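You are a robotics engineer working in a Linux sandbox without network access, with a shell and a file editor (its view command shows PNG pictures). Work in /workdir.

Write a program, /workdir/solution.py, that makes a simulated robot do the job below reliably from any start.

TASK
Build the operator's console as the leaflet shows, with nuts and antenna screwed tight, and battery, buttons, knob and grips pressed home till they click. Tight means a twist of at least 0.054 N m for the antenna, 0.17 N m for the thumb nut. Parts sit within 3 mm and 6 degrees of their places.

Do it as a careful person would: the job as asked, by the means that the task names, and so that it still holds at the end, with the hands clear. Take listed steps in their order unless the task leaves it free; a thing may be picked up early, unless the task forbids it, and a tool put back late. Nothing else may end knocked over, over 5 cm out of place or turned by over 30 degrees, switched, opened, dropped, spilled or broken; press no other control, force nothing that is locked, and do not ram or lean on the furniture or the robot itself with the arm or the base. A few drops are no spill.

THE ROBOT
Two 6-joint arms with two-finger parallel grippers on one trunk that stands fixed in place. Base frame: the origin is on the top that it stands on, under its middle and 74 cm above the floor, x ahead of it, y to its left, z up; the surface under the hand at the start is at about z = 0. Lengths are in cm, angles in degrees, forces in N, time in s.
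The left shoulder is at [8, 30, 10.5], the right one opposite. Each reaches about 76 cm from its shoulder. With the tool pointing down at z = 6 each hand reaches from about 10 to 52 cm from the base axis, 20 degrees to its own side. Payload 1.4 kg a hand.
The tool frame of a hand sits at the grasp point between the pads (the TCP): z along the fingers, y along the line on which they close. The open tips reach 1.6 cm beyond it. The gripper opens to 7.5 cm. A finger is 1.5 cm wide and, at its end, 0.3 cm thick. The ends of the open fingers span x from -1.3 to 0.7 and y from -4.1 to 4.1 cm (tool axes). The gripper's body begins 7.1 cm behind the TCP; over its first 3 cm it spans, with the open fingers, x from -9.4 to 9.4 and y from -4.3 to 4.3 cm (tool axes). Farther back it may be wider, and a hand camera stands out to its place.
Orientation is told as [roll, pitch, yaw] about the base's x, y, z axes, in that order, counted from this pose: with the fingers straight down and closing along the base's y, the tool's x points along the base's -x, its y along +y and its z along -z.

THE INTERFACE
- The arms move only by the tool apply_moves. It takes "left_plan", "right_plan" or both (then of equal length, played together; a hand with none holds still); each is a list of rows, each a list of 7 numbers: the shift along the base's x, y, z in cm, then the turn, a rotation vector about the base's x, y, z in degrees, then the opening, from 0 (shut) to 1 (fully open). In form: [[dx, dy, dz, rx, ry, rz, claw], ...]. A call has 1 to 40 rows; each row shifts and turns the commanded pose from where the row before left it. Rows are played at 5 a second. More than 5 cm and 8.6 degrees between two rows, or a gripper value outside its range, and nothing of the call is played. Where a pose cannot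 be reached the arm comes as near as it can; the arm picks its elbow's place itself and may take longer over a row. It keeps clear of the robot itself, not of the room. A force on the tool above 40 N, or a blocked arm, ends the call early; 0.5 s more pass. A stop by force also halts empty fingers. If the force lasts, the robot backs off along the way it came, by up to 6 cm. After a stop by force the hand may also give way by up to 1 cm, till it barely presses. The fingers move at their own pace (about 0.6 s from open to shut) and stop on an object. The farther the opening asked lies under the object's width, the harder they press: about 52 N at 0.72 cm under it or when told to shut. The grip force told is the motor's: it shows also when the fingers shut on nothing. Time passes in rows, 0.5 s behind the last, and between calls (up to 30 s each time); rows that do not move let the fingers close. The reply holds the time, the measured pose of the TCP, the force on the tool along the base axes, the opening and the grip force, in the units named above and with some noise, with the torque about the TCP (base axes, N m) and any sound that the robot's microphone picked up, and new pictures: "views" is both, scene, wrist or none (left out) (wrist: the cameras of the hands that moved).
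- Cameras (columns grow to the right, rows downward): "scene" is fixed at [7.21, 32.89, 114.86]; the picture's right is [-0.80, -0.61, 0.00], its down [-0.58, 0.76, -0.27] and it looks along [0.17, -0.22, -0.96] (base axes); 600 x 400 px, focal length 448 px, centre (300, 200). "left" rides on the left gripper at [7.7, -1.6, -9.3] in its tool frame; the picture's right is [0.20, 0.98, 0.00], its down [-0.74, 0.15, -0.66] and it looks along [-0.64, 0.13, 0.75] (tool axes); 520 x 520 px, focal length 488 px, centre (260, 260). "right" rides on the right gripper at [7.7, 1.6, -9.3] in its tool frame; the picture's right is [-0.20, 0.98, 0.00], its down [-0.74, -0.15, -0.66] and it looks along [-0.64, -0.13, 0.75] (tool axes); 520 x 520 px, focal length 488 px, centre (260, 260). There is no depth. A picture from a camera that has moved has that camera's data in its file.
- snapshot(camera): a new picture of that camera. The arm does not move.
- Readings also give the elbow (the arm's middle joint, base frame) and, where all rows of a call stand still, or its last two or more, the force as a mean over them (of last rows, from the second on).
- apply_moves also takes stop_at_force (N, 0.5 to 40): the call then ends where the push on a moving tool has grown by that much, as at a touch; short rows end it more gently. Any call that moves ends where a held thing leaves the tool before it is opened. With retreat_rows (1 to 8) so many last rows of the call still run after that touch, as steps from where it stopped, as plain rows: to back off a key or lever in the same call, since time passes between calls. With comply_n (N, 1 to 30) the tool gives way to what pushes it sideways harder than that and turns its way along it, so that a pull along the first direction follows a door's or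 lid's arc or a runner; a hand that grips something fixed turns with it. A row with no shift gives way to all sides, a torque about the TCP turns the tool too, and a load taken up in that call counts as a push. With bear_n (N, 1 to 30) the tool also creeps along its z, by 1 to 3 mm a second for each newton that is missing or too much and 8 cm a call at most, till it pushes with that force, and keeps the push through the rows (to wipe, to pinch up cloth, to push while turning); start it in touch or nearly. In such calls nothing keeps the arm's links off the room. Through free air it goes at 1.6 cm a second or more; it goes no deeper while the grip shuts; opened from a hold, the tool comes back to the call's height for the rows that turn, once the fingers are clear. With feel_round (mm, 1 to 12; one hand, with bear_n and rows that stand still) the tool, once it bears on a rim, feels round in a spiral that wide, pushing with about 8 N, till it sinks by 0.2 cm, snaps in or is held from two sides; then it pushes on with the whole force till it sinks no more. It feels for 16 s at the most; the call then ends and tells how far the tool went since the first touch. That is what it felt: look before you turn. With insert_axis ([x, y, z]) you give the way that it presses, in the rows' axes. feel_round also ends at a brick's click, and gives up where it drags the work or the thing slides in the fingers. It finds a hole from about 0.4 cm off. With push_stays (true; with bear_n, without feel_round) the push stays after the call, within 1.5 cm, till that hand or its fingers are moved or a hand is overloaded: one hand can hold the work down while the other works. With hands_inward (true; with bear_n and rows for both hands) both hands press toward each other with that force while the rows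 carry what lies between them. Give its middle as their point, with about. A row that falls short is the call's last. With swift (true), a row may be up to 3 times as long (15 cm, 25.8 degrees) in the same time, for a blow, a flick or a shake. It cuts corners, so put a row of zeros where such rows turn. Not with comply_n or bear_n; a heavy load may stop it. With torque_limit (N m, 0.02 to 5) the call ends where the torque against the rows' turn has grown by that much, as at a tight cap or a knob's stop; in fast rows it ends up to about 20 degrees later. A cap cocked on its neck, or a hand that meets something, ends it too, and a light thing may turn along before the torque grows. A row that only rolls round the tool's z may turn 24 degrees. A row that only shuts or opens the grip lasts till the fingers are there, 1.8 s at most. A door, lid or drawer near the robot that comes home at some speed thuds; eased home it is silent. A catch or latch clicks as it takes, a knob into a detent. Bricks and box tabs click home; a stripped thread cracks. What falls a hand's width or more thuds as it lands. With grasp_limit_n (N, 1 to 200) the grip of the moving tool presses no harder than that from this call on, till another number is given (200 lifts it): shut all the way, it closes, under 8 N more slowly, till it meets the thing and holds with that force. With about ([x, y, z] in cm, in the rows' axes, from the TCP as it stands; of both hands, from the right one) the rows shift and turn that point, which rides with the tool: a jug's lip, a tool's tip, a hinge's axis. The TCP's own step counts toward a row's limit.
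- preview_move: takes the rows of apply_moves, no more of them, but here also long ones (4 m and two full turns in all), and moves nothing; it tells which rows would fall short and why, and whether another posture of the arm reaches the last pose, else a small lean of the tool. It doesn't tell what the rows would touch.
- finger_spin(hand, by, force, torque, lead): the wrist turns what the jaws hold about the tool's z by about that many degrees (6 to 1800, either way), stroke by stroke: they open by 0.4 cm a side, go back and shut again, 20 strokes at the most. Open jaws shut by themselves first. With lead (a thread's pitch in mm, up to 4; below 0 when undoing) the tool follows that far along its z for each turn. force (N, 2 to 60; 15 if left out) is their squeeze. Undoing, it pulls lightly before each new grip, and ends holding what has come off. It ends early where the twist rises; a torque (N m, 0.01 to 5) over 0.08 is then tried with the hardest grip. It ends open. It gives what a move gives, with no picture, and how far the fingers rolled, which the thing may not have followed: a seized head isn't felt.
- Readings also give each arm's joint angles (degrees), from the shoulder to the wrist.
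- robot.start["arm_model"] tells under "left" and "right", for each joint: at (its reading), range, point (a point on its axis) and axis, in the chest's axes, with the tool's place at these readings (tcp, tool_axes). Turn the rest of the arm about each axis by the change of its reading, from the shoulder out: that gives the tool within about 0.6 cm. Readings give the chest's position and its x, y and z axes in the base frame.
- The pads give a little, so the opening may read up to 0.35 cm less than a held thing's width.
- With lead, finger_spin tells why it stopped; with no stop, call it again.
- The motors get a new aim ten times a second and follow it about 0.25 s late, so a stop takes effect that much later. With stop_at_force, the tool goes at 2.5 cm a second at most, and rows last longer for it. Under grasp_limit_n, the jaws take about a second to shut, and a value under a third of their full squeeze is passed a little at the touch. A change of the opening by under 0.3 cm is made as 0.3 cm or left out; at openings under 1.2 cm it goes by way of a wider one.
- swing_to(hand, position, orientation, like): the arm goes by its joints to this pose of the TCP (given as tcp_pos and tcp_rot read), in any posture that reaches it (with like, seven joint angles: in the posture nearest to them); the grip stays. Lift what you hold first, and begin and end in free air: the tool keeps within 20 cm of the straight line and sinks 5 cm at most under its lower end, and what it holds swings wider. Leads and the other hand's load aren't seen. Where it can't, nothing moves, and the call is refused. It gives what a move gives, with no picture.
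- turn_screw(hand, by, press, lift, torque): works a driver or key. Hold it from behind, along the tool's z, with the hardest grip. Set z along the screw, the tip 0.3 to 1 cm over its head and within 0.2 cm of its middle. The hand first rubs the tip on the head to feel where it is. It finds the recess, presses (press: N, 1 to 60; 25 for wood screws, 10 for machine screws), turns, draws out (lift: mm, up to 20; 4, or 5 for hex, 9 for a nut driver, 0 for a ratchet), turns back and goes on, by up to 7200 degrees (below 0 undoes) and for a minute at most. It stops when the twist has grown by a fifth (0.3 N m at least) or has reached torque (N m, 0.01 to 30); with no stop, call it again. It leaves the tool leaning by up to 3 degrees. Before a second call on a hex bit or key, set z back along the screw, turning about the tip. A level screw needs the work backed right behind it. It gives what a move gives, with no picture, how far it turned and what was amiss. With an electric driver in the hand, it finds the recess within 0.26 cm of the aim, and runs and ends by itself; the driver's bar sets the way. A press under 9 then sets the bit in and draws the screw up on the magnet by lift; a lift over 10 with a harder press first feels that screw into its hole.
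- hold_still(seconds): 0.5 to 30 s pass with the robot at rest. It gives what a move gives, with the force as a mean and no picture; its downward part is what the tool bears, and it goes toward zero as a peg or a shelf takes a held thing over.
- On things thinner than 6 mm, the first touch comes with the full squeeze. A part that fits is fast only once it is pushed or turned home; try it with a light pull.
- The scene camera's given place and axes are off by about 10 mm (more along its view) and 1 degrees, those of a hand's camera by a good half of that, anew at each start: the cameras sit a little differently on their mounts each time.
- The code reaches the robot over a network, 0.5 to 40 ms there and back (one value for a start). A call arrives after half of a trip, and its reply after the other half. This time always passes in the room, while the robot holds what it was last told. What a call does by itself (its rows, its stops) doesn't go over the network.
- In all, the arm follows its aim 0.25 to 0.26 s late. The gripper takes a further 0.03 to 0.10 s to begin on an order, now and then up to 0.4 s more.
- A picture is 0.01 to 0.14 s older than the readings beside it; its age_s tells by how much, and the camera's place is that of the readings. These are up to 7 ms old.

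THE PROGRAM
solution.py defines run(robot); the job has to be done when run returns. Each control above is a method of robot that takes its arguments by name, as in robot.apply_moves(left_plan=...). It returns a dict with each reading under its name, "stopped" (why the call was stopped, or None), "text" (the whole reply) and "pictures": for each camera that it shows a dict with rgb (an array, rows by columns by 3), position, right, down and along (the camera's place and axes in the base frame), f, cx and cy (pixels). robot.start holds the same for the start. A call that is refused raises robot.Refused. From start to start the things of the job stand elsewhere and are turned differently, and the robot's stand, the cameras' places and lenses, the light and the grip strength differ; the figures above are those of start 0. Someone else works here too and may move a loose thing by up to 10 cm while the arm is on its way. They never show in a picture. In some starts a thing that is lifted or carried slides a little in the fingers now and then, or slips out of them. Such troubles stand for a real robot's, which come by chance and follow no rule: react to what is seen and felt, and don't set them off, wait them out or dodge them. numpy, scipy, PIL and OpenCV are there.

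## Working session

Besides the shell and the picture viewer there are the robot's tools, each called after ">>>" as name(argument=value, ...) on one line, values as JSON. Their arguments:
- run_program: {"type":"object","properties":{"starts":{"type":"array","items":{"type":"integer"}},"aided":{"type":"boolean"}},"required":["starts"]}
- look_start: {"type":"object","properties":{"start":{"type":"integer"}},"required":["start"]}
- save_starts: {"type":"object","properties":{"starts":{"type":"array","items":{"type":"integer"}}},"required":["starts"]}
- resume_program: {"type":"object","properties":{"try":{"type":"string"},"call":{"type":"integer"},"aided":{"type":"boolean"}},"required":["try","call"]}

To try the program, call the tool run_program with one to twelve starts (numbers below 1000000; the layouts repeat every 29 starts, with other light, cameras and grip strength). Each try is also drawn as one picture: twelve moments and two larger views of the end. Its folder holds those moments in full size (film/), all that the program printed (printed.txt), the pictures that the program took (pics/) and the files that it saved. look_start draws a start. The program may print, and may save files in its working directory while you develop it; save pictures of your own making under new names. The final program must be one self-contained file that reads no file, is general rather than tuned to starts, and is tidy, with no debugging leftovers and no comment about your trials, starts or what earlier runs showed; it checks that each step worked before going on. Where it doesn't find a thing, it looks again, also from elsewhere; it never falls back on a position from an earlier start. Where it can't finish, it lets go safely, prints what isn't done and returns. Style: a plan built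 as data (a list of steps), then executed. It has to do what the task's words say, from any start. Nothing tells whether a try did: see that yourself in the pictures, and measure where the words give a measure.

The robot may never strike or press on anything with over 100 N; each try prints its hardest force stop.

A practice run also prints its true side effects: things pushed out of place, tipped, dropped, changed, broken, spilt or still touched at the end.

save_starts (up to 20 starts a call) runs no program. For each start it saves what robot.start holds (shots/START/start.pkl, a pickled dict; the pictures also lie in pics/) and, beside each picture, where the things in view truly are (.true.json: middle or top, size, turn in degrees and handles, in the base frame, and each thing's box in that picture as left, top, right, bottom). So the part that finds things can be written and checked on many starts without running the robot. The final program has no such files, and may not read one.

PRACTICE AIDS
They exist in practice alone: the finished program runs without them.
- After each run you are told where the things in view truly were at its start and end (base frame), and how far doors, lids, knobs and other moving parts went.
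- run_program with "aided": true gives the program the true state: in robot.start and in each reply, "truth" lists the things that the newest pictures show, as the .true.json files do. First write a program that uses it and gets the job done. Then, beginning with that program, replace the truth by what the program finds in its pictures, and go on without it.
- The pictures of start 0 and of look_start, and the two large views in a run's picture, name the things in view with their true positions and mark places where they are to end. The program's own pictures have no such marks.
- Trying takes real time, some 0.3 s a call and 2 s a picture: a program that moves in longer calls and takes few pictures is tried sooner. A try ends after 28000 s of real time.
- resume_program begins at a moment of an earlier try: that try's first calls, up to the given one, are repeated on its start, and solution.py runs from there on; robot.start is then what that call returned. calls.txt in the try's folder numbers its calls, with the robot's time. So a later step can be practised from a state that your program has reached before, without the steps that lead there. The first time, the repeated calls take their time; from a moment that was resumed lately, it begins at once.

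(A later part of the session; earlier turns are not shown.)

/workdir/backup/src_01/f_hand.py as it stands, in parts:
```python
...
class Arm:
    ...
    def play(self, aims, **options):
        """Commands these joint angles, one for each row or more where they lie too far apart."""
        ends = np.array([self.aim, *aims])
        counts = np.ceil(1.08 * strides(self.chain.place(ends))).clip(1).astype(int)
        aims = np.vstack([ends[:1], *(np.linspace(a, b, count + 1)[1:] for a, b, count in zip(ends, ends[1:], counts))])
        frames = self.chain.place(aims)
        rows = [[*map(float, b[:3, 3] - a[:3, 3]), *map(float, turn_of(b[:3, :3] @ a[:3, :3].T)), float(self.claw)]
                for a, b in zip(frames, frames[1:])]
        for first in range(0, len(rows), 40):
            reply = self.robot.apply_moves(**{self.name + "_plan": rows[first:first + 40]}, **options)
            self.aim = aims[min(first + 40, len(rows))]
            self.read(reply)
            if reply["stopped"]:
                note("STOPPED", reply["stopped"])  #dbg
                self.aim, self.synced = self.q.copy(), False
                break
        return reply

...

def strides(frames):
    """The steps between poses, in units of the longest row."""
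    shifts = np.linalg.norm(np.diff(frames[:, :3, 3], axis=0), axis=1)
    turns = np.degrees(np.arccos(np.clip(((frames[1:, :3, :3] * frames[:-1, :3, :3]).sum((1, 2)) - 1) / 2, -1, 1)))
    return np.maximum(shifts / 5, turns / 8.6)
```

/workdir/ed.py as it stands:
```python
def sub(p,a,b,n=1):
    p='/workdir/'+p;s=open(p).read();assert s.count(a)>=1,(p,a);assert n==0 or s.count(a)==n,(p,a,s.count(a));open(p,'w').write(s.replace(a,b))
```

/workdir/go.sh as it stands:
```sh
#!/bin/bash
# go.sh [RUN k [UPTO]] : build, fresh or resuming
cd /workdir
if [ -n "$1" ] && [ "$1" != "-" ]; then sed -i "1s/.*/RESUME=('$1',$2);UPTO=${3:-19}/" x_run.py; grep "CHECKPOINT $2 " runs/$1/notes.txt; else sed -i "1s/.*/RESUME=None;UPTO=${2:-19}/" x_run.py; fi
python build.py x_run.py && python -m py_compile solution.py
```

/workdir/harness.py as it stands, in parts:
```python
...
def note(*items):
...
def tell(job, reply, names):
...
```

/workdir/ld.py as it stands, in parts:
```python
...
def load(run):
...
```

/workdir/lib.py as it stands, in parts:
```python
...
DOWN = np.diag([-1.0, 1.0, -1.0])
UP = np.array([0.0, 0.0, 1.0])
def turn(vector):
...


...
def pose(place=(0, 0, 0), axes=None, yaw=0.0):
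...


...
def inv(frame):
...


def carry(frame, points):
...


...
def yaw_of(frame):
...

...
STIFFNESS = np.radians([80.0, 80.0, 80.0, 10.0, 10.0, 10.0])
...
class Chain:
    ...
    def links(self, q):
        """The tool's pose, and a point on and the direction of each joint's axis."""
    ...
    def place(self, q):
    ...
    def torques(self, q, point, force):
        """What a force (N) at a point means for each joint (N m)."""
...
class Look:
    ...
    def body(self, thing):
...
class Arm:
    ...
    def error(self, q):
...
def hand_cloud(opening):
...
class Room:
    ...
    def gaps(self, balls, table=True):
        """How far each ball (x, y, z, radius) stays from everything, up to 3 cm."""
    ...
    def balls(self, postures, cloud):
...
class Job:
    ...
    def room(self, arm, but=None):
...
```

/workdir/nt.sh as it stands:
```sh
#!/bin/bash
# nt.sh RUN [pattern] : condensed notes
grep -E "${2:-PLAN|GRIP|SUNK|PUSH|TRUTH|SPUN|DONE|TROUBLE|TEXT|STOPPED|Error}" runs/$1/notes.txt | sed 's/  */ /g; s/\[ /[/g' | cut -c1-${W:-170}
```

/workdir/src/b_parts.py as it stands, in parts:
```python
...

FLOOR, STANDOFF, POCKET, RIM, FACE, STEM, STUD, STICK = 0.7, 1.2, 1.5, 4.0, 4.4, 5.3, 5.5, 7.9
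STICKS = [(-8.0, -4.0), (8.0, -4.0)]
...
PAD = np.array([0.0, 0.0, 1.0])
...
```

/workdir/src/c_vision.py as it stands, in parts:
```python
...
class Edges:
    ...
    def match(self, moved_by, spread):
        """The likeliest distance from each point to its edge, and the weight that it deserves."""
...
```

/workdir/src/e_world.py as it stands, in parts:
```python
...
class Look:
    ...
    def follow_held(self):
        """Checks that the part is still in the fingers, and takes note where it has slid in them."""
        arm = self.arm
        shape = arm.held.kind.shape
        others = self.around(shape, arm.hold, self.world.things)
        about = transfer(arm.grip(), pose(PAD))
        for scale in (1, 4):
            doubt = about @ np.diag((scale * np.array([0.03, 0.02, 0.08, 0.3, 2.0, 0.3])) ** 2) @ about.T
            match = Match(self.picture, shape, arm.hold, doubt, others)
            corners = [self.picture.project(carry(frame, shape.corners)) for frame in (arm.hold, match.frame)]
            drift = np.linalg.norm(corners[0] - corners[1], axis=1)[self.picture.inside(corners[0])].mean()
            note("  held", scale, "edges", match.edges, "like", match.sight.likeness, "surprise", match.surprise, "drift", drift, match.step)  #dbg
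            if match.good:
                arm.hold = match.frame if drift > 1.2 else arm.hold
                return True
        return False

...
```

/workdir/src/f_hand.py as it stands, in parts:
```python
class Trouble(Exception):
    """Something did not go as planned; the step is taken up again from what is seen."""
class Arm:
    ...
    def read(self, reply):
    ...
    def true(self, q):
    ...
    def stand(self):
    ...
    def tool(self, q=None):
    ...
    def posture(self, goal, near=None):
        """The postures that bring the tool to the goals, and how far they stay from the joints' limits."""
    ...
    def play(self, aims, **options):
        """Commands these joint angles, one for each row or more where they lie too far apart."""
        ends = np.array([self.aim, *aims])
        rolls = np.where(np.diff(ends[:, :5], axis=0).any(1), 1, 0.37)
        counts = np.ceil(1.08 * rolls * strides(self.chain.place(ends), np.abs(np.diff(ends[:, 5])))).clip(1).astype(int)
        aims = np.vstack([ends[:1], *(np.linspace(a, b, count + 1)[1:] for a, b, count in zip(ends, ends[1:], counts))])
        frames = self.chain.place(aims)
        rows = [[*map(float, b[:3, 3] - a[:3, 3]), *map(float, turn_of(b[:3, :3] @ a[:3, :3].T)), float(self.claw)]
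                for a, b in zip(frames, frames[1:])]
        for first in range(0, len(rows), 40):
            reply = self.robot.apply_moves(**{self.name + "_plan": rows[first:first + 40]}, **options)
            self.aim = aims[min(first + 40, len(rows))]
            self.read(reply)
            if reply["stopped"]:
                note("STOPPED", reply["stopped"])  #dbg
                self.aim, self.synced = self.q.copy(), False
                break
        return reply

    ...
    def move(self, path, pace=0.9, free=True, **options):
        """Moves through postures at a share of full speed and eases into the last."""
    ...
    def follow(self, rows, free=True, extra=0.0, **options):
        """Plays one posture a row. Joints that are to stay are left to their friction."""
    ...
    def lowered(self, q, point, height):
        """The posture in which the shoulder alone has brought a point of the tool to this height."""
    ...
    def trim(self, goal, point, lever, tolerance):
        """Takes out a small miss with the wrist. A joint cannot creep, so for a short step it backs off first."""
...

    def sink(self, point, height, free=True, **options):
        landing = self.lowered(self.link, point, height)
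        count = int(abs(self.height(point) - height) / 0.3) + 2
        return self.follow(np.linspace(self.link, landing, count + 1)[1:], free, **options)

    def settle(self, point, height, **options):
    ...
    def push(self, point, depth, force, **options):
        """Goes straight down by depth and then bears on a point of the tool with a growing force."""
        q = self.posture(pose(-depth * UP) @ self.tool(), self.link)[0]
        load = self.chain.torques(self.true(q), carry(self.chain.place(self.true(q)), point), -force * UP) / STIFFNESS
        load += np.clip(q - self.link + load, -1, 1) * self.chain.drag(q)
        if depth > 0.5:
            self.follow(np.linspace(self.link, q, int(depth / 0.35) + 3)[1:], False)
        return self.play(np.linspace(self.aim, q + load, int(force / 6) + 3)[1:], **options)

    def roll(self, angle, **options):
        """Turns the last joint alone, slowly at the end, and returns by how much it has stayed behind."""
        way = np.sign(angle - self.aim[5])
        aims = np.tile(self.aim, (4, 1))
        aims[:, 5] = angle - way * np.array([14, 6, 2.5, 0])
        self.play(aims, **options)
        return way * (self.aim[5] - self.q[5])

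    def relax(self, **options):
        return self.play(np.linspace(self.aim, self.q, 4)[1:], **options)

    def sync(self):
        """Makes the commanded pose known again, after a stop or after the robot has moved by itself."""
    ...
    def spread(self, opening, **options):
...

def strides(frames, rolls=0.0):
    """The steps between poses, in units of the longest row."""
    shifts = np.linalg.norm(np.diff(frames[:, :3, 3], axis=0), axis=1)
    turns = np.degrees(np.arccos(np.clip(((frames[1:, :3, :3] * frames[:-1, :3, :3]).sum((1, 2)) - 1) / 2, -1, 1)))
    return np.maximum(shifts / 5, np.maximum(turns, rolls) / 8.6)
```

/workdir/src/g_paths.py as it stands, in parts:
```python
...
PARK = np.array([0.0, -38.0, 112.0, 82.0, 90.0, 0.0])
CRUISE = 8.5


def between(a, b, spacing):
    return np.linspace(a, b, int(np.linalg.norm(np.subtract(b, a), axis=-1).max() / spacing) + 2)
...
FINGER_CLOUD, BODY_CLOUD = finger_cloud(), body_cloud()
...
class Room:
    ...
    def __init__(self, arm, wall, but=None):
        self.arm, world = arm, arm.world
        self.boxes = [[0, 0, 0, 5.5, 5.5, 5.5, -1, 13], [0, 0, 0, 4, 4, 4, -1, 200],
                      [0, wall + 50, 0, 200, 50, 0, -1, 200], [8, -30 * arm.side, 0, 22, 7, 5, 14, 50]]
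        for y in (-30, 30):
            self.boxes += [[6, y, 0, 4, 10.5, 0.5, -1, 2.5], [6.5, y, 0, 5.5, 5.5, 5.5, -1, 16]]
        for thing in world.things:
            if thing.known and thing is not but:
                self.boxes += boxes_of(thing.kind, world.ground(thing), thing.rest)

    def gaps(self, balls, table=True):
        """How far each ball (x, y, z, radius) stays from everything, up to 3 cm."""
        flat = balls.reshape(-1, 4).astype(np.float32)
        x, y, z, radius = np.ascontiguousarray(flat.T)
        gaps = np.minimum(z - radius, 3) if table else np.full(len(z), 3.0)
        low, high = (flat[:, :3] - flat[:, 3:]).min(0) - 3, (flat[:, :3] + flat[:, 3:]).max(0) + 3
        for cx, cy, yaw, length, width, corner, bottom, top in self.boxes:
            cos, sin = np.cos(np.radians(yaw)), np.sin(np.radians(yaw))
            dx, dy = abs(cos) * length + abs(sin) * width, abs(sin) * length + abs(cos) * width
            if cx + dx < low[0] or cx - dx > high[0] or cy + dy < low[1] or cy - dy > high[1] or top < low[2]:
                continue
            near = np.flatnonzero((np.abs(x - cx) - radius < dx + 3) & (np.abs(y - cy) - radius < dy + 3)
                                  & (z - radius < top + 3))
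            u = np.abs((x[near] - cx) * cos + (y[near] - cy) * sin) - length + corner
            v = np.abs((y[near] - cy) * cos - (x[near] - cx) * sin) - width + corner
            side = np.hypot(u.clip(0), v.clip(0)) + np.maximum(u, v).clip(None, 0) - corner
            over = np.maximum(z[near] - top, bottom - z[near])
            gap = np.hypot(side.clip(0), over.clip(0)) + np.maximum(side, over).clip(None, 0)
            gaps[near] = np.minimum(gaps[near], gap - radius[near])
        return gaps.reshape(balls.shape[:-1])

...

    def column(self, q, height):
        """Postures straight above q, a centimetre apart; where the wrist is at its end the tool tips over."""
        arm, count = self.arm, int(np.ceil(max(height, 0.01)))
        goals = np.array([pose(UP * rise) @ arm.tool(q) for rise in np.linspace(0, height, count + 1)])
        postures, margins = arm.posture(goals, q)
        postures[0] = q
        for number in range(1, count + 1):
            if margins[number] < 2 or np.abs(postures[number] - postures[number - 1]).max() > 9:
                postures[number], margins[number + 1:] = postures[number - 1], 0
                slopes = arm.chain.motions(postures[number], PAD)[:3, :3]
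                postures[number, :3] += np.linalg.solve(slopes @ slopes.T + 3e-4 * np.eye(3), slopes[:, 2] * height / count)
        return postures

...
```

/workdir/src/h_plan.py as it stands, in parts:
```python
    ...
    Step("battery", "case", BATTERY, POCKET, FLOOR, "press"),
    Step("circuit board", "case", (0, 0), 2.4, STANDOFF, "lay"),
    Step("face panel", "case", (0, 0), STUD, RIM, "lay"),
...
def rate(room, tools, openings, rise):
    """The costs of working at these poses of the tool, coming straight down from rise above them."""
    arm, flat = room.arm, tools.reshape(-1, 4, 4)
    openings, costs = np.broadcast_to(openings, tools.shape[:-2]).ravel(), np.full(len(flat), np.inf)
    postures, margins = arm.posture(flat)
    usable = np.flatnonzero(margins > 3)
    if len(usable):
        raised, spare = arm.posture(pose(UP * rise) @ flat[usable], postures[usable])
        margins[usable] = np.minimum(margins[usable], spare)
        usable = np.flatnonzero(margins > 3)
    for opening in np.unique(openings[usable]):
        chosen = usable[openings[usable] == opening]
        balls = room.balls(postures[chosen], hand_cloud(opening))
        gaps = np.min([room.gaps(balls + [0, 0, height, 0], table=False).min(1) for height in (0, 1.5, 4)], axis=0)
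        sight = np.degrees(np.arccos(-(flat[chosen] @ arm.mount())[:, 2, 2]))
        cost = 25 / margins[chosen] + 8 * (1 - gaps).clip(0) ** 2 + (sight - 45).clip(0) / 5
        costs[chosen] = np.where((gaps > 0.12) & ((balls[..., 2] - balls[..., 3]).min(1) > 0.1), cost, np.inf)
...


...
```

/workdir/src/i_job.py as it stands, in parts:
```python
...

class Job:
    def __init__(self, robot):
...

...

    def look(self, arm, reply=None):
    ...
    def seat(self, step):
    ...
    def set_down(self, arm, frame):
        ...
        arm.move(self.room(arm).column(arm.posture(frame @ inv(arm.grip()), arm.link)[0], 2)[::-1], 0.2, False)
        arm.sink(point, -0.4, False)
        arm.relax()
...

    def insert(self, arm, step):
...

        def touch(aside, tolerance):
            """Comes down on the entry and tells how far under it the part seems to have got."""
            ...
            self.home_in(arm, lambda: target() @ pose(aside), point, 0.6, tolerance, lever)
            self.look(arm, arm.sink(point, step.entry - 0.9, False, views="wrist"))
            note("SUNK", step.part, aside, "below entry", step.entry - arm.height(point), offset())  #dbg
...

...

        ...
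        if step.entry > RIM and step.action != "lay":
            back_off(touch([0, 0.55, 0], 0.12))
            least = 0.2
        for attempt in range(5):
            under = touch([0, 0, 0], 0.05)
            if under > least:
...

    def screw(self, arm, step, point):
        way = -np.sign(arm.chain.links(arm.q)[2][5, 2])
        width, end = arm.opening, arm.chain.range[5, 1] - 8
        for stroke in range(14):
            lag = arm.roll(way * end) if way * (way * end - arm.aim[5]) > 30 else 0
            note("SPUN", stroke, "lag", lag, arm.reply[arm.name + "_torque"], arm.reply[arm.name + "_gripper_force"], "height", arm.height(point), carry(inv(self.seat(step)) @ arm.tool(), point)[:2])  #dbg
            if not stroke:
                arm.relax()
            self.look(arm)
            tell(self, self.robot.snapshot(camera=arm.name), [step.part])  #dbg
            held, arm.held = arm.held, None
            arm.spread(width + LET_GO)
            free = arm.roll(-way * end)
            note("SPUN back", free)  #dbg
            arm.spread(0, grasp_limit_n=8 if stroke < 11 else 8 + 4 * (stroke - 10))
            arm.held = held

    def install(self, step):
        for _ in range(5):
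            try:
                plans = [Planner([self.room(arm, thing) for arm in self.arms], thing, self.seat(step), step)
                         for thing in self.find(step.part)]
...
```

View /workdir/tmp/s.png

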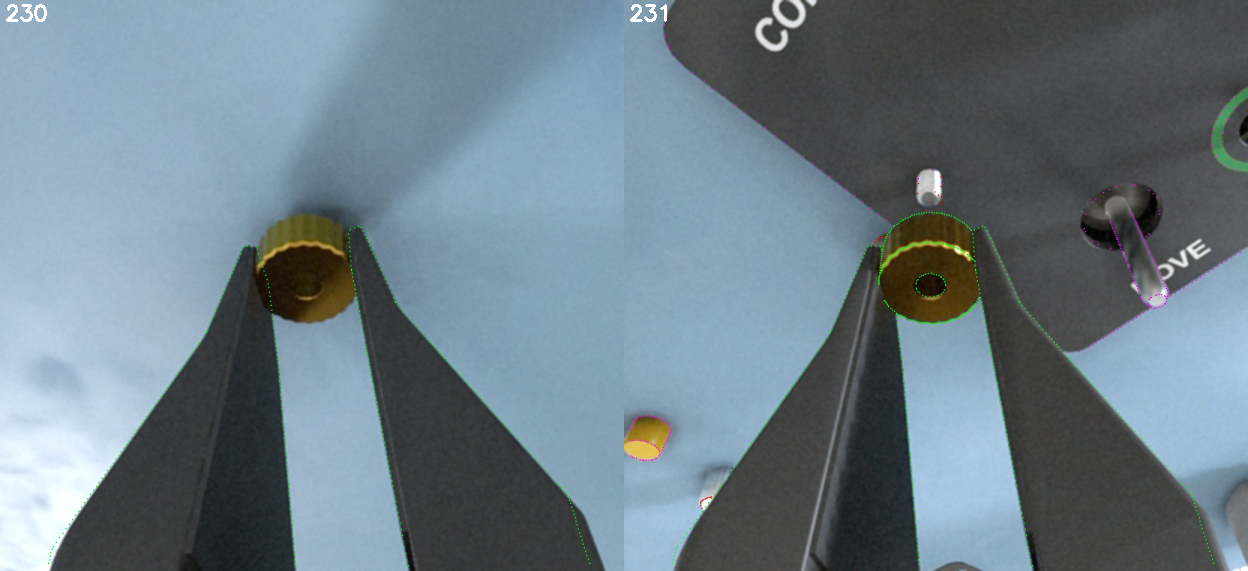

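```bash
cd /workdir && python - <<'E'
from ed import sub
s=open('src/f_hand.py').read()
a=s.index("    def roll(");b=s.index("    def relax(")
s=s[:a]+'''    def orbit(self, tool, axis):
        """All the postures, clockwise, of a tool that turns about an upright axis."""
        yaws = np.arange(240, -241, -6.0)
        near = self.link + np.outer(yaws, np.eye(6)[5])
        yaws, near = yaws[np.abs(near[:, 5]) < 135], near[np.abs(near[:, 5]) < 135]
        postures, margins = self.posture(np.array([pose(axis, yaw=yaw) @ pose(-axis) @ tool for yaw in yaws]), near)
        return yaws[margins > 3], postures[margins > 3]

'''+s[b:]
s=s.replace("""        rolls = np.where(np.diff(ends[:, :5], axis=0).any(1), 1, 0.37)
        counts = np.ceil(1.08 * rolls * strides(self.chain.place(ends), np.abs(np.diff(ends[:, 5])))).clip(1).astype(int)
""","""        counts = np.ceil(1.08 * strides(self.chain.place(ends))).clip(1).astype(int)
""")
s=s.replace('def strides(frames, rolls=0.0):','def strides(frames):').replace("np.maximum(shifts / 5, np.maximum(turns, rolls) / 8.6)","np.maximum(shifts / 5, turns / 8.6)")
s=s.replace('''    def sink(self, point, height, free=True, **options):
        landing = self.lowered(self.link, point, height)
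        count = int(abs(self.height(point) - height) / 0.3) + 2
        return self.follow(np.linspace(self.link, landing, count + 1)[1:], free, **options)
''','''    def load(self, q, point, force):
        """How far the joints have to be commanded beyond a posture to bear down with a force."""
        return self.chain.torques(self.true(q), carry(self.chain.place(self.true(q)), point), -force * UP) / STIFFNESS

    def sink(self, point, height, force=0.0, **options):
        """Brings a point of the tool to a height with the shoulder alone, ready to bear on what it meets."""
        landing = self.lowered(self.link, point, height)
        landing[1] += self.load(landing, point, force)[1]
        count = int(abs(self.height(point) - self.height(point, landing)) / 0.3) + 2
        return self.follow(np.linspace(self.link, landing, count + 1)[1:], not force, **options)
''')
s=s.replace("        load = self.chain.torques(self.true(q), carry(self.chain.place(self.true(q)), point), -force * UP) / STIFFNESS\n        load +=","        load = self.load(q, point, force)\n        load +=")
open('src/f_hand.py','w').write(s)
sub('src/b_parts.py',"5.3, 5.5, 7.9","5.3, 5.4, 7.9")
sub('src/h_plan.py',"(0, 0), 2.4,","(0, 0), 2.1,")
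sub('src/e_world.py',"""            if match.good:
                arm.hold""","""            if match.edges > 0.5 and match.surprise < 30:
                arm.hold""")
sub('src/i_job.py',"arm.sink(point, -0.4, False)","arm.sink(point, -0.2, 2)")
sub('src/i_job.py',"def touch(aside, tolerance):","def touch(aside, tolerance, reach, force):")
sub('src/i_job.py','arm.sink(point, step.entry - 0.9, False, views="wrist")','arm.sink(point, step.entry - reach, force, views="wrist")')
sub('src/i_job.py',"touch([0, 0.55, 0], 0.12)","touch([0, 0.55, 0], 0.12, 0.5, 3)")
sub('src/i_job.py',"touch([0, 0, 0], 0.05)",'touch([0, 0, 0], 0.05, 0.4 if step.action == "screw" else 0.8, 4)')
s=open('src/i_job.py').read()
a=s.index("    def screw(");b=s.index("    def install(")
s=s[:a]+'''    def screw(self, arm, step, point):
        arm.relax()
        thing, width, axis = arm.held, arm.opening, carry(arm.tool(), point)
        yaws, postures = arm.orbit(arm.tool(), axis)
        path, arm.held, rolled = postures[yaws < 0], None, -yaws[-1]
        for stroke in range(EXP_N):
            if len(path):
                reply = arm.move(path, 0.85, False, views="wrist")
                note("SPUN", stroke, rolled, "lag", arm.aim - arm.q, reply[arm.name + "_torque"][2], reply[arm.name + "_force"], reply[arm.name + "_gripper_force"], "pad", arm.height(PAD), (carry(arm.tool(), PAD) - axis)[:2])  #dbg
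                tell(self, reply, [step.part, "radio module"])  #dbg
            arm.relax()
            arm.spread(width + 1.6)
            height = max(axis[2] - rolled / 3600, step.seat) + thing.kind.level
            yaws, path = arm.orbit(pose([*axis[:2], height], turn([0, 0, yaw_of(arm.tool() @ pose(axes=DOWN))]) @ DOWN) @ pose(-PAD), axis)
            self.look(arm, arm.move(path[::-1], views="wrist"))
            note("SPUN back", carry(arm.tool(), PAD) - [*axis[:2], height])  #dbg
            rolled += yaws[0] - yaws[-1]
            arm.spread(0, grasp_limit_n=EXP_F[stroke])
        arm.held = thing

'''+s[b:]
s=s.replace("class Job:","EXP_F = [10] * 11 + [15, 20, 30, 45, 200, 200]\nEXP_N = len(EXP_F)\n\n\nclass Job:")
open('src/i_job.py','w').write(s)
E
./go.sh 015_start0 6 9
```

```text
[213 335s] CHECKPOINT 6 call 213
```

>>> resume_program(try="015_start0", call=213, aided=true)

```text
start 0: the program ran to its end; ended at 1112 s after 359 calls; force stops 0; side effects: console nut0 is still touched; picture: runs/016_start0/film.png
truly, at the start (base frame, cm): circuit board middle [48.1, -9.4, 2.1], turned -73.0 degrees; face panel middle [47.7, 41.0, 1.0], turned -90.0 degrees; radio module middle [17.2, -5.1, 2.3], turned 30.0 degrees; joystick module middle [48.4, 11.2, 3.6], turned 26.0 degrees; dust boot middle [30.9, 40.1, 1.0], turned 146.0 degrees; joystick module middle [26.7, -15.0, 3.6], turned -139.0 degrees; dust boot middle [24.0, -35.3, 1.0], turned -17.0 degrees; battery middle [45.8, 3.3, 1.2], turned 7.0 degrees; antenna middle [39.6, -35.9, 3.1], turned -120.0 degrees; ball grip middle [31.5, 55.7, 1.4], turned -33.0 degrees; thumb nut middle [13.8, 39.5, 0.8], turned -20.0 degrees; ball grip middle [18.8, -29.1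, 1.4], turned -98.0 degrees; thumb nut middle [15.3, 4.2, 0.8], turned -105.0 degrees; green button middle [45.6, -41.1, 0.7], turned -24.0 degrees; yellow button middle [15.1, 34.9, 0.7], turned -12.0 degrees; blue button middle [53.6, 8.9, 0.7], turned 172.0 degrees
truly, at the end (base frame, cm): circuit board middle [31.5, 8.1, 3.3], turned -90.0 degrees; face panel middle [31.5, 8.0, 5.0], turned -90.0 degrees; dust boot middle [30.9, 40.1, 1.0], turned 146.0 degrees; joystick module middle [27.5, 0.1, 4.3], turned 90.0 degrees; dust boot middle [24.0, -35.3, 1.0], turned -17.0 degrees; antenna middle [39.6, -35.9, 3.1], turned -120.0 degrees; ball grip middle [31.5, 55.7, 1.4], turned -33.0 degrees; thumb nut middle [48.8, 0.5, 52.3], turned -148.0 degrees; ball grip middle [18.8, -29.1, 1.4], turned -98.0 degrees; thumb nut middle [32.1, 18.9, 5.1], turned 12.0 degrees; green button middle [45.6, -41.1, 0.7], turned -24.0 degrees; yellow button middle [15.1, 34.9, 0.7], turned -12.0 degrees; blue button middle [53.6, 8.9, 0.7], turned 172.0 degrees; white button middle [25.3, 37.3, 0.7], turned -151.0 degrees; dial knob middle [24.6, 28.8, 0.9], turned 161.0 degrees; stop button middle [37.9, -26.2, 1.2], turned 1.0 degrees
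step 7 Trouble('the part has moved in the fingers')
cpu 26
```

```bash
cd /workdir && W=190 ./nt.sh 016_start0 "GRIP|SUNK|PUSH|TROUBLE|TEXT|STOPPED|SPUN|TRUTH thumb|DONE|PLAN" | head -70; grep -E "LOOK|late" runs/016_start0/notes.txt | tail -8 | cut -c1-150
```

```text
[213 0s] PLAN thumb nut 4.32 left [14.47 3.91] lean [-0. -0.] None
[218 342s] GRIP thumb nut left opening 2.06 pad in part [-0.03 -0.05 1.04] off [-0.05 0.03 0.01 -0.2 -0.11 -0.8 ]
[225 355s] SUNK thumb nut [0, 0.55, 0] below entry 0.04 [0.36 -0.48 0.96 0. 0.04 -0.35]
[225 355s] TRUTH thumb nut [31.7 19.1 6.1] 57.00 tilt 0 foot [5.3, 6.9]
[242 376s] SUNK thumb nut [0, 0, 0] below entry 0.30 [0.08 0.04 0.7 -0.12 -0.49 0.3 ]
[242 376s] TRUTH thumb nut [32.1 18.8 5.7] 58.00 tilt 0 foot [5.0, 6.5]
[244 383s] SPUN 0 192.00 lag [-0.05 -1.51 0.74 -0.59 -0.74 -1.11] 0.06 [-0.3, -0.8, 0.3] 51.90 pad 6.14 [0.04 0.1 ]
[244 383s] TRUTH thumb nut [32.1 18.8 5.7] -132.00 tilt 0 foot [4.9, 6.4]
[247 393s] SPUN back [0.03 -0.18 0.23]
[249 403s] SPUN 1 432.00 lag [-0.25 -1.03 0.79 -0.57 0.42 -1.07] 0.05 [0.1, -2.4, 1.6] 13.60 pad 6.23 [0.18 0.16]
[249 403s] TRUTH thumb nut [32.1 18.8 5.6] -13.00 tilt 0 foot [4.9, 6.4]
[252 413s] SPUN back [0.22 -0.14 0.31]
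[254 422s] SPUN 2 672.00 lag [-0.24 -1.31 1.07 -0.6 0.55 -1.36] 0.08 [0.7, -1.5, 1.0] 9.90 pad 6.25 [0.2 0.16]
[254 422s] TRUTH thumb nut [32.2 18.8 5.6] 108.00 tilt 0 foot [4.8, 6.3]
[257 432s] SPUN back [0.1 -0.08 0.18]
[259 442s] SPUN 3 912.00 lag [-0.16 -1.73 1.44 -0.79 0.55 -1.3 ] 0.04 [0.9, -1.8, 1.1] 10.00 pad 6.12 [0.24 0.22]
[259 442s] TRUTH thumb nut [32.2 18.8 5.5] -118.00 tilt 0 foot [4.8, 6.3]
[262 452s] SPUN back [0.13 -0.13 0.14]
[264 462s] SPUN 4 1152.00 lag [-0.01 -1.54 1.13 -0.54 0.34 -0.22] 0.06 [1.8, -1.6, 0.5] 9.80 pad 5.97 [0.28 0.27]
[264 462s] TRUTH thumb nut [32.2 18.8 5.4] 16.00 tilt 0 foot [4.7, 6.2]
[267 472s] SPUN back [0.18 -0.08 0.06]
[269 482s] SPUN 5 1392.00 lag [-0.08 -1.98 1.51 -0.75 0.61 -0.96] 0.03 [1.6, -1.6, 0.0] 8.80 pad 5.86 [0.24 0.22]
[269 482s] TRUTH thumb nut [32.2 18.8 5.4] 142.00 tilt 0 foot [4.6, 6.1]
[272 492s] SPUN back [0.43 -0.24 0.15]
[274 501s] SPUN 6 1632.00 lag [0.01 -2.13 1.63 -0.64 0.51 -1. ] 0.07 [0.4, -1.5, -0.6] 12.30 pad 5.82 [0.33 0.22]
[274 501s] TRUTH thumb nut [32.2 18.8 5.3] -98.00 tilt 0 foot [4.6, 6.1]
[277 511s] SPUN back [0.28 -0.15 0.02]
[279 521s] SPUN 7 1872.00 lag [0.04 -2.31 1.76 -0.56 0.59 -0.93] 0.04 [0.7, -2.4, 0.4] 9.30 pad 5.70 [0.32 0.2 ]
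[279 521s] TRUTH thumb nut [32.3 18.8 5.2] 18.00 tilt 0 foot [4.5, 6.0]
[282 531s] SPUN back [0.2 -0.07 0.01]
[284 541s] SPUN 8 2112.00 lag [0.37 -2.26 1.77 -0.54 0.78 -0.35] 0.05 [0.4, -2.9, -0.3] 7.90 pad 5.68 [0.39 0.3 ]
[284 541s] TRUTH thumb nut [32.3 18.8 5.2] 151.00 tilt 0 foot [4.4, 5.9]
[287 551s] SPUN back [0.23 0.08 0.08]
[289 560s] SPUN 9 2352.00 lag [0.69 -2.13 1.66 0.22 -0.05 -0.55] 0.08 [2.2, -0.9, 0.2] 10.40 pad 5.66 [0.72 0.55]
[289 560s] TRUTH thumb nut [32.3 18.8 5.1] 47.00 tilt 0 foot [4.4, 5.9]
[292 570s] SPUN back [0.4 -0. 0.14]
[294 579s] TEXT apply_moves ['stopped in row 28 (left hand): the held thing left the tool; the commanded pose is now the measured one']
[294 579s] STOPPED stopped in row 28 (left hand): the held thing left the tool; the commanded pose is now the measured one
[294 579s] SPUN 10 2592.00 lag [0. 0. 0. 0. 0. 0.] -0.01 [0.6, -0.3, 0.0] 14.40 pad 5.64 [0.36 -1.73]
[294 579s] TRUTH thumb nut [32.4 18.9 5.1] 46.00 tilt 0 foot [4.4, 5.9]
[298 591s] SPUN back [-0.36 0.16 0.15]
[300 597s] TEXT apply_moves ['stopped in row 16 (left hand): the held thing left the tool; the commanded pose is now the measured one']
[300 597s] STOPPED stopped in row 16 (left hand): the held thing left the tool; the commanded pose is now the measured one
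[300 597s] SPUN 11 2832.00 lag [0. 0. 0. 0. 0. 0.] 0.06 [1.1, 1.2, 0.0] 1.00 pad 5.78 [1.62 -0.11]
[300 597s] TRUTH thumb nut [32.2 18.9 5.1] 46.00 tilt 0 foot [4.4, 5.9]
[304 611s] SPUN back [-0.39 -0.06 0.06]
[306 621s] SPUN 12 3072.00 lag [-0.37 -0.91 0.65 0.42 0.47 -1.73] 0.13 [2.4, -3.1, 0.9] 17.20 pad 5.57 [0.18 0.26]
[306 621s] TRUTH thumb nut [32.2 18.9 5.1] 40.00 tilt 0 foot [4.4, 5.9]
[309 630s] SPUN back [-0.4 -0.06 0.07]
[311 640s] SPUN 13 3312.00 lag [-0.44 -1. 0.81 0.28 0.52 -2.53] 0.22 [1.5, -2.1, 0.6] 22.20 pad 5.60 [0.06 0.09]
[311 640s] TRUTH thumb nut [32.2 18.9 5.1] 33.00 tilt 0 foot [4.4, 5.9]
[314 650s] SPUN back [-0.21 0.17 0.11]
[316 659s] SPUN 14 3552.00 lag [-0.34 -0.84 0.66 0.42 1.11 -2.87] 0.36 [1.7, -2.7, 1.9] 31.20 pad 5.54 [-0. 0.13]
[316 659s] TRUTH thumb nut [32.2 18.9 5.1] 28.00 tilt 0 foot [4.4, 5.9]
[319 669s] SPUN back [-0.14 0.06 0.14]
[321 678s] SPUN 15 3792.00 lag [-0.46 -0.91 0.77 0.05 1.13 -3.01] 0.46 [-0.1, -4.1, 1.5] 39.20 pad 5.57 [-0.07 0.08]
[321 678s] TRUTH thumb nut [32.2 18.9 5.1] 20.00 tilt 0 foot [4.4, 5.9]
[324 688s] SPUN back [0.06 0.12 0.09]
[326 697s] SPUN 16 4038.00 lag [-0.55 -1.08 0.94 -0.21 0.81 -2.32] 0.31 [-0.5, -3.9, 1.2] 52.10 pad 5.56 [-0.07 0.06]
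[326 697s] TRUTH thumb nut [32.2 18.9 5.1] 12.00 tilt 0 foot [4.4, 5.9]
[329 707s] SPUN back [-0.23 0.02 -0. ]
[333 711s] TRUTH thumb nut [32.1 18.9 5.1] 12.00 tilt 0 foot [4.4, 5.9]
[333 711s] DONE thumb nut True [-0.03 -0.03 0.03]
[333 711s] PLAN thumb nut 5.54 left [12.98 39.21] lean [-0. -0.] None
[384 755s] GRIP thumb nut left opening 1.93 pad in part [-0.08 -0. 2.02] off [0.09 -0.12 -0.96 -4.51 -1.52 -2.39]
[436 856s] SUNK thumb nut [0, 0.55, 0] below entry -3.45 [1.31 4.28 4.46 25.28 -19.22 0.78]
[436 856s] TRUTH thumb nut [35. -5.7 9.4] -129.00 tilt 33 foot [8.0, 10.9]
[436 856s] TRUTH thumb nut [32.1 18.9 5.1] 12.00 tilt 0 foot [4.4, 5.9]
[488 946s] SUNK thumb nut [0, 0, 0] below entry -3.25 [0.34 3.35 4.26 18.3 -14.11 1.22]
[488 946s] TRUTH thumb nut [36.1 0. 13.3] -127.00 tilt 25 foot [12.0, 14.6]
[565 1101s]     late [ -7.35  22.91 -17.54  10.76   3.56  -4.26] way [-1  1  1  1  1 -1]
[566 1103s]     late [  0.     0.    -0.   -25.78  -7.36  -0.  ] way [ 0  0  0 -1 -1  0]
[567 1104s]     late [ 0.    0.   -0.   16.37  5.13 -0.  ] way [0 0 0 1 1 0]
[568 1106s]     late [ 0.    0.   -0.   18.67  4.14 -0.  ] way [0 0 0 1 1 0]
[569 1108s]     late [ 0.    0.   -0.   20.99  3.66 -0.  ] way [0 0 0 1 1 0]
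[570 1110s]     late [ 0.   -0.   -0.   22.67  2.23 -0.  ] way [0 0 0 1 1 0]
[571 1112s]     late [ 0.   -0.    0.   22.68 -0.09 -0.  ] way [0 0 0 1 1 0]
[572 1112s] LOOK left [46.87  2.03 51.69] seen []
```

```bash
cd /workdir && sed -n '/^\[329 /,/^\[350 /p' runs/016_start0/notes.txt | grep -E "late|LOOK|TEXT|home" | sed 's/  */ /g; s/\[ /[/g' | cut -c1-150 | head -30; python - <<'E'
import pickle,numpy as np
f=open('/workdir/runs/016_start0/log.pkl','rb');n=213
while True:
    try: name,k,r=pickle.load(f)
    except EOFError: break
    if 333<=n<=338: print(n,name,len(k.get('left_plan',[])),r.get('left_joint angles'),r.get('left_tcp_pos'),k.get('like') and np.round(k['like'],1))
    n+=1
E
```

```text
[329 707s] late [-0.03 -0.52 -0.51 -0.21 -0. 0.02] way [1 -1 1 -1 -1 1]
[329 707s] LOOK left [31.05 18.46 6.45] seen ['face panel', 'joystick module', 'dust boot', 'white button']
[331 709s] LOOK left [31.33 18.44 6.49] seen ['face panel', 'joystick module']
[333 711s] late [0. -0.31 -0.61 -0.08 -0. 0. ] way [0 -1 -1 1 0 0]
[333 711s] LOOK left [31.54 18.42 10.37] seen ['face panel', 'joystick module', 'dust boot', 'thumb nut', 'white button']
[335 718s] late [-0.2 -0.66 -0.06 1.07 -0.13 -0.13] way [-1 -1 1 -1 1 -1]
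[335 718s] LOOK left [12.48 38.94 8.65] seen ['dial knob', 'thumb nut', 'yellow button']
[335 718s] home 28.83 over 6.60 turn [0.44 -0.59 -1.58]
[336 720s] late [-0. -0.08 -0.2 0.19 0. -1.02] way [-1 1 1 -1 0 -1]
[337 720s] LOOK left [13.22 39.58 2.57] seen ['dial knob', 'thumb nut']
[337 720s] home 1.45 over 0.52 turn [-1.91 2.9 -0.67]
[338 722s] late [0. -0. -0. 0. 0.16 0. ] way [0 0 0 0 -1 0]
[339 723s] late [0. 0. -0. -0.13 0.18 0. ] way [0 0 0 1 -1 0]
[340 724s] late [0. -0. -0. 0.46 0.29 0. ] way [0 0 0 -1 -1 0]
[341 724s] late [0. -0. -0. 0.45 0.25 0. ] way [0 0 0 -1 -1 0]
[342 725s] late [0. 0. 0. 0.45 0.26 0. ] way [0 0 0 -1 -1 0]
[343 726s] late [0. 0. -0. 0.47 0.26 0. ] way [0 0 0 -1 -1 0]
[344 726s] LOOK left [13.05 39.41 2.47] seen ['dial knob', 'thumb nut']
[344 726s] home 1.95 over 0.42 turn [-1.35 2.37 -1.3 ]
[345 727s] late [0. 0. 0. 0.35 0.27 0. ] way [0 0 0 -1 -1 0]
[346 728s] late [0. 0. -0. 0.36 0.28 0. ] way [0 0 0 -1 -1 0]
[347 728s] late [0. 0. -0. 0.35 0.27 0. ] way [0 0 0 -1 -1 0]
[348 729s] late [0. 0. 0. 0.36 0.27 0. ] way [0 0 0 -1 -1 0]
[349 730s] late [0. 0. 0. 0.36 0.27 0. ] way [0 0 0 -1 -1 0]
[350 731s] late [0. 0. 0. 0.36 0.27 0. ] way [0 0 0 -1 -1 0]
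333 apply_moves 4 [17.3, -3.3, 0.0, 112.4, 67.4, 93.7, 110.1] [32.37, 18.57, 10.38] None
334 swing_to 0 [17.4, -3.3, 0.0, 112.5, 67.7, 93.7, 110.2] [32.22, 18.58, 10.34] [ 17.4  -3.2   0.  112.3  67.5  93.7 110.2]
335 apply_moves 21 [-30.7, -34.8, 0.0, 137.0, 76.4, 94.6, -71.3] [12.91, 40.51, 9.2] None
336 apply_moves 7 [-31.2, -36.2, 0.0, 151.3, 59.5, 94.5, -73.7] [13.51, 41.01, 3.18] None
337 snapshot 0 None None None
338 apply_moves 5 [-31.2, -36.2, 0.0, 151.5, 59.1, 94.1, -73.7] [13.68, 40.95, 3.07] None
```

```bash
cd /workdir && python - <<'E'
import pickle,numpy as np
np.set_printoptions(precision=2,suppress=True,linewidth=200)
f=open('/workdir/runs/016_start0/log.pkl','rb');n=213
while True:
    try: name,k,r=pickle.load(f)
    except EOFError: break
    if n in (340,341): print(np.array(k['left_plan']));print(r['text'][:420] if n==341 else r['clock']);print({k:v for k,v in r.items() if k not in ('text','truth','pictures') and not k.startswith(('right','chest'))})
    n+=1
E
sed -n '/^\[350 /,/^\[440 /p' runs/016_start0/notes.txt | grep -E "late" | sed 's/  */ /g; s/\[ /[/g' | cut -c1-100 | awk 'NR%4==0' | head -30
```

```text
[[-0.59  0.44  0.27  1.72  1.83  0.14  0.53]
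 [ 0.    0.    0.   -0.   -0.    0.    0.53]
 [ 1.05 -0.05 -0.18 -0.69 -2.83 -0.15  0.53]
 [ 0.14 -0.01 -0.02 -0.09 -0.38 -0.03  0.53]
 [ 0.06 -0.   -0.01 -0.04 -0.16 -0.01  0.53]]
723.8
{'stopped': None, 'clock': 723.8, 'left_tcp_pos': [13.35, 40.77, 3.05], 'left_tcp_rot': [5.7, 2.7, -42.3], 'left_force': [-0.4, 0.4, 0.7], 'left_torque': [0.01, -0.05, 0.02], 'left_opening': 3.97, 'left_gripper_force': 0.0, 'left_joint angles': [-31.1, -36.2, 0.0, 151.5, 60.0, 94.2, -73.7], 'left_elbow': [-5.6, 23.01, 31.81], 'left hand out of reach, approached as far as the arm can': "row 1 (row 1: the arm would meet the robot's body; short by 0.6 cm and 2.0 degrees)", "left joints allow a turn about the tool's z of": [0.0, -40.0]}
[[-1.22  0.07  0.23  0.84  3.35  0.18  0.53]
 [ 0.    0.    0.    0.   -0.    0.    0.53]
 [ 1.09 -0.04 -0.18 -0.69 -2.94 -0.16  0.53]
 [ 0.14 -0.01 -0.02 -0.09 -0.38 -0.03  0.53]
 [ 0.06 -0.   -0.01 -0.04 -0.16 -0.01  0.53]]
clock: 724.5
left_tcp_pos: [13.32, 40.78, 3.03]
left_tcp_rot: [5.6, 2.7, -42.2]
left_force: [-0.2, -0.4, 1.0]
left_torque: [0.0, 0.01, 0.03]
left_opening: 3.97
left_gripper_force: 0.0
left_joint angles: [-31.2, -36.1, 0.0, 151.5, 60.0, 94.2, -73.7]
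left_elbow: [-5.6, 23.01, 31.81]
left hand out of reach, approached as far as the arm can: row 1 (row 1: the arm would meet the robot's body; short by 1.3 cm and 3.0 degre
{'stopped': None, 'clock': 724.5, 'left_tcp_pos': [13.32, 40.78, 3.03], 'left_tcp_rot': [5.6, 2.7, -42.2], 'left_force': [-0.2, -0.4, 1.0], 'left_torque': [0.0, 0.01, 0.03], 'left_opening': 3.97, 'left_gripper_force': 0.0, 'left_joint angles': [-31.2, -36.1, 0.0, 151.5, 60.0, 94.2, -73.7], 'left_elbow': [-5.6, 23.01, 31.81], 'left hand out of reach, approached as far as the arm can': "row 1 (row 1: the arm would meet the robot's body; short by 1.3 cm and 3.0 degrees)", "left joints allow a turn about the tool's z of": [0.0, -40.0]}
[354 733s] late [0. 0. 0. 0.41 0.25 0. ] way [0 0 0 -1 -1 0]
[359 736s] late [0. 0. -0. 0.39 0.3 0. ] way [0 0 0 -1 -1 0]
[363 739s] late [0. 0. -0. 0.42 0.3 0. ] way [0 0 0 -1 -1 0]
[368 742s] late [0. 0. 0. 0.39 0.28 0. ] way [0 0 0 -1 -1 0]
[373 746s] late [0. 0. 0. 0.42 0.28 0. ] way [0 0 0 -1 -1 0]
[377 748s] late [0. 0. 0. 0.42 0.27 0. ] way [0 0 0 -1 -1 0]
[382 752s] late [-0. 7.89 -0. -0. 0. 0. ] way [0 1 0 0 0 0]
[388 765s] late [1.36 -0. -11.79 -13.23 2.63 -0. ] way [1 -1 1 -1 1 -1]
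[392 771s] late [0. 0. -0. 10.86 2.95 0. ] way [0 0 0 1 1 0]
[397 782s] late [0. 0. -0. 9.75 -4.34 -0. ] way [0 0 0 1 -1 0]
[401 789s] late [0. 0. -0. 10.28 2.42 0. ] way [0 0 0 1 1 0]
[406 799s] late [0. 0. -0. 9.2 2.33 0. ] way [0 0 0 1 1 0]
[410 806s] late [0. 0. -0. 9.65 0. 0. ] way [0 0 0 1 0 0]
[415 816s] late [0. 0. -0. 8.45 1.13 0. ] way [0 0 0 1 1 0]
[420 826s] late [1.19 -10.3 -11.74 -13.33 0.42 0. ] way [1 -1 1 -1 1 0]
[424 832s] late [0. 0. -0. 8.04 0. 0. ] way [0 0 0 1 0 0]
[429 842s] late [0. 0. -0. 7.05 -3.61 -0. ] way [0 0 0 1 -1 0]
[433 848s] late [0. 0. -0. 7.09 -4.01 0. ] way [0 0 0 1 -1 0]
[438 862s] late [-0. -9.1 -9.59 -11.6 0.82 -2.55] way [-1 -1 1 -1 1 -1]
```

```bash
cd /workdir && cat > t30.py <<'E'
import pickle,numpy as np
exec(open('/workdir/lib.py').read())
class R: pass
r=R();r.start=pickle.load(open('/workdir/shots/0/start.pkl','rb'))
job=Job(r);arm=job.arms[0];room=job.room(arm)
for j3 in (62,60,59,58,56):
    q=np.array([-31.2,-36.1,151.5,j3,94.2,-73.7]);q0=q-arm.error(q)
    b=room.balls(q0[None],hand_cloud(4.0))[0];g=room.gaps(b,False);i=g.argmin()
    print(j3,g.min().round(2),i,len(b),b[i],hand_cloud(4.0)[min(i,len(b)-5)])
print(arm.chain.pivots,arm.chain.links(q)[1])
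E
python t30.py; grep -l preview t*.py x_*.py; ls x_*.py
```

```text
62 -4.04 605 623 [ 8.64 48.24 11.63  0.8 ] [ 8.7  3.7 -7.9  0.8]
60 -4.31 605 623 [ 9.09 48.51 11.66  0.8 ] [ 8.7  3.7 -7.9  0.8]
59 -4.45 605 623 [ 9.31 48.65 11.68  0.8 ] [ 8.7  3.7 -7.9  0.8]
58 -4.58 605 623 [ 9.54 48.78 11.71  0.8 ] [ 8.7  3.7 -7.9  0.8]
56 -4.85 605 623 [ 9.98 49.05 11.77  0.8 ] [ 8.7  3.7 -7.9  0.8]
[[ 5.99 30.01  6.4 ]
 [ 7.99 29.98 10.49]
 [19.21 29.85 34.39]
 [44.42 29.54 35.2 ]
 [48.29 29.49 27.76]
 [44.31 29.5  24.27]] [[ 5.99 30.01  6.4 ]
 [ 7.7  31.04 10.49]
 [-5.61 22.99 31.82]
 [15.53 35.78 26.73]
 [19.81 38.38 20.  ]
 [16.79 36.86 15.93]]
x_base.py
x_base.py
x_run.py
x_survey.py
```

```bash
cd /workdir && sed -i 's/room=job.room(arm)/job.wall=100;room=job.room(arm)/; /^print(arm.chain.pivots/d' t30.py && python t30.py; cat x_base.py; ls runs/010_start1; head -c 900 runs/010_start1/printed.txt
```

```text
62 0.23 618 623 [15.81 36.19 16.72  5.5 ] [ -4.4   0.  -14.    5.5]
60 0.57 618 623 [16.11 36.37 16.74  5.5 ] [ -4.4   0.  -14.    5.5]
59 0.75 618 623 [16.26 36.46 16.76  5.5 ] [ -4.4   0.  -14.    5.5]
58 0.92 618 623 [16.41 36.55 16.77  5.5 ] [ -4.4   0.  -14.    5.5]
56 1.27 618 623 [16.7  36.73 16.82  5.5 ] [ -4.4   0.  -14.    5.5]
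def run(robot):
    job=Job(Recorder(robot));w=job.world;job.wall=70;L,Rr=job.arms
    for arm in job.arms: job.look(arm,robot.start)
    job.travel(L,PARK)
    def ask(arm,T):
        cur=arm.chain.place(arm.aim);rows=[]
        up=pose(UP*12)@T
        for a,b in((cur,up),(up,T)): rows.append([*map(float,b[:3,3]-a[:3,3]),*map(float,turn_of(b[:3,:3]@a[:3,:3].T)),.56])
        return robot.preview_move(**{arm.name+'_plan':rows})['text']
    for xy in((16,30),(14.5,30),(13.5,30),(14.3,26.8),(11,19)):
        for yaw,lean in((0,0),(90,0),(-90,0),(0,-16),(0,-25),(0,-35)):
            b=np.degrees(np.arctan2(xy[1]-30,xy[0]-6.5))
            T=pose([*xy,1.1],turn([0,0,yaw+b])@turn([0,-lean,0])@DOWN)@pose(-PAD)
            q,m=L.posture(T);g=job.room(L).clearance(q[None],hand_cloud(4.2),False)[0]
            note(xy,yaw,lean,q.round(),f'{g:.1f}',ask(L,T)[:330])
    for spot,dist in(((10,22,5),30),((14,24,8),26)):
        eye=np.array(spot)+unit(np.array([.5,-.8,.55]))*dist;z=unit(np.array(spot)-eye);x=unit(np.cross(z,UP));C=pose(eye,np.c_[x,np.cross(z,x),z])
        q,m=Rr.posture(C@inv(Rr.mount()));note(q,m)
        if m>3:
            if not Rr.synced: Rr.sync()
            job.look(Rr,Rr.move([q],views='both'))
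calls.txt
film
film.png
log.pkl
looks
notes.txt
pics
printed.txt
solution.py
```

```bash
cd /workdir && grep -E "^\[(298|304|309|247|252|287) " runs/016_start0/notes.txt | grep late; python - <<'E'
from ed import sub
sub('src/f_hand.py','''            if reply["stopped"]:
                note("STOPPED", reply["stopped"])  #dbg
''','''            if "out of reach" in reply["text"]:
                note("STOPPED", [v for k, v in reply.items() if "out of reach" in k])  #dbg
                self.sync()
                raise Trouble("the arm cannot get there")
            if reply["stopped"]:
''')
sub('src/f_hand.py','''        counts = np.ceil(1.08 * strides(self.chain.place(ends))).clip(1).astype(int)
''','''        counts = np.ceil((0.36 if "swift" in options else 1.08) * strides(self.chain.place(ends))).clip(1).astype(int)
''')
sub('src/g_paths.py','''        self.boxes = [[0, 0, 0, 5.5, 5.5, 5.5, -1, 13], [0, 0, 0, 4, 4, 4, -1, 200],
                      [0, wall + 50, 0, 200, 50, 0, -1, 200], [8, -30 * arm.side, 0, 22, 7, 5, 14, 50]]
        for y in (-30, 30):
            self.boxes += [[6, y, 0, 4, 10.5, 0.5, -1, 2.5], [6.5, y, 0, 5.5, 5.5, 5.5, -1, 16]]
''','''        self.boxes = [*TRUNK, [0, wall + 50, 0, 200, 50, 0, -1, 200], [8, -30 * arm.side, 0, 22, 7, 5, 14, 50]]
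''')
sub('src/g_paths.py','''CRUISE = 8.5
''','''CRUISE = 8.5
TRUNK = [[0, 0, 0, 5.5, 5.5, 5.5, -1, 13], [0, 0, 0, 4, 4, 4, -1, 200],
         *([6, y, 0, 4, 10.5, 0.5, -1, 2.5] for y in (-30, 30)), *([6.5, y, 0, 5.5, 5.5, 5.5, -1, 16] for y in (-30, 30))]
''')
sub('src/g_paths.py','def gaps(self, balls, table=True):','def gaps(self, balls, table=True, boxes=None):')
sub('src/g_paths.py','in self.boxes:','in boxes or self.boxes:')
sub('src/g_paths.py','''    def column(self''','''    def allowed(self, postures):
        """Whether the robot, which goes by its readings, finds these postures clear of its own body."""
        balls = self.balls(postures - self.arm.error(postures), BODY_CLOUD)
        balls[..., :3] = carry(inv(self.arm.stand()), balls[..., :3])
        return self.gaps(balls[:, :-4], False, TRUNK).min(1) > 1.1

    def column(self''')
sub('src/h_plan.py','''        usable = np.flatnonzero(margins > 3)
    for opening''','''        usable = usable[(margins[usable] > 3) & room.allowed(postures[usable])]
    for opening''')
s=open('src/i_job.py').read()
a=s.index("    def screw(");b=s.index("    def install(")
s=s[:a]+'''    def screw(self, arm, step, point):
        arm.relax()
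        thing, width, start = arm.held, arm.opening, arm.height(point)
        tight = 0.17 if "nut" in step.part else 0.054
        rolled, limits = 0, [0.8, 1.2, 1.6, 1.6, 2.2, 3, 4, 6]
        while rolled < 4000 and limits:
            yaws, postures = arm.orbit(arm.tool(), carry(arm.tool(), point))
            if yaws[-1] < -20:
                before = arm.q[5]
                path = postures[yaws < 0]
                reply = arm.move(path if len(limits) == 8 else path[:10], 0.85 if len(limits) == 8 else 0.25, False, views="wrist", torque_limit=tight * limits[0])
                rolled += before - arm.q[5]
                note("SPUN", rolled, "limit", limits[0], reply[arm.name + "_torque"][2], reply[arm.name + "_force"], "pad", arm.height(PAD), (carry(arm.tool(), PAD) - self.seat(step)[:3, 3])[:2])  #dbg
                tell(self, reply, [step.part, "radio module"])  #dbg
                if reply["stopped"]:
                    limits.pop(0)
                if reply["stopped"] or len(limits) < 8:
                    continue
            arm.relax()
            arm.held, point = None, PAD
            arm.spread(width + 1.6)
            height = max(start - rolled / 3600, step.seat) + thing.kind.level

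            def target():
                yaw = yaw_of(arm.tool() @ pose(axes=DOWN))
                return pose([*self.seat(step)[:2, 3], height], turn([0, 0, yaw]) @ DOWN) @ pose(-PAD)

            self.look(arm, arm.move(arm.orbit(target(), carry(target(), PAD))[1][::-1], 2, False, swift=True, views="wrist"))
            note("SPUN back", carry(arm.tool(), PAD) - carry(target(), PAD))  #dbg
            arm.trim(target(), PAD, 0, 0.15)
            arm.spread(0)
        arm.held = thing

'''+s[b:]
s=s.replace("EXP_F = [10] * 11 + [15, 20, 30, 45, 200, 200]\nEXP_N = len(EXP_F)\n\n\n","")
open('src/i_job.py','w').write(s)
E
./go.sh 015_start0 6 9
```

```text
[247 393s]     late [ 0.02 -0.47  0.25 -0.06 -0.    0.75] way [ 1 -1  1 -1 -1  1]
[252 413s]     late [ 0.1   0.16  0.77  0.17 -0.31  0.72] way [ 1 -1  1 -1 -1  1]
[287 551s]     late [ 0.39  0.37  0.56  0.01 -0.    0.66] way [ 1 -1  1 -1 -1  1]
[298 591s]     late [ 0.41 -1.52 -1.2  -0.37 -0.    0.04] way [ 1 -1  1 -1 -1  1]
[304 611s]     late [-0.45 -1.2  -1.05 -0.29 -0.14 -0.01] way [ 1 -1  1 -1 -1  1]
[309 630s]     late [-0.07 -1.11 -0.95 -0.15 -0.21 -0.36] way [ 1 -1  1 -1 -1  1]
[213 335s] CHECKPOINT 6 call 213
```

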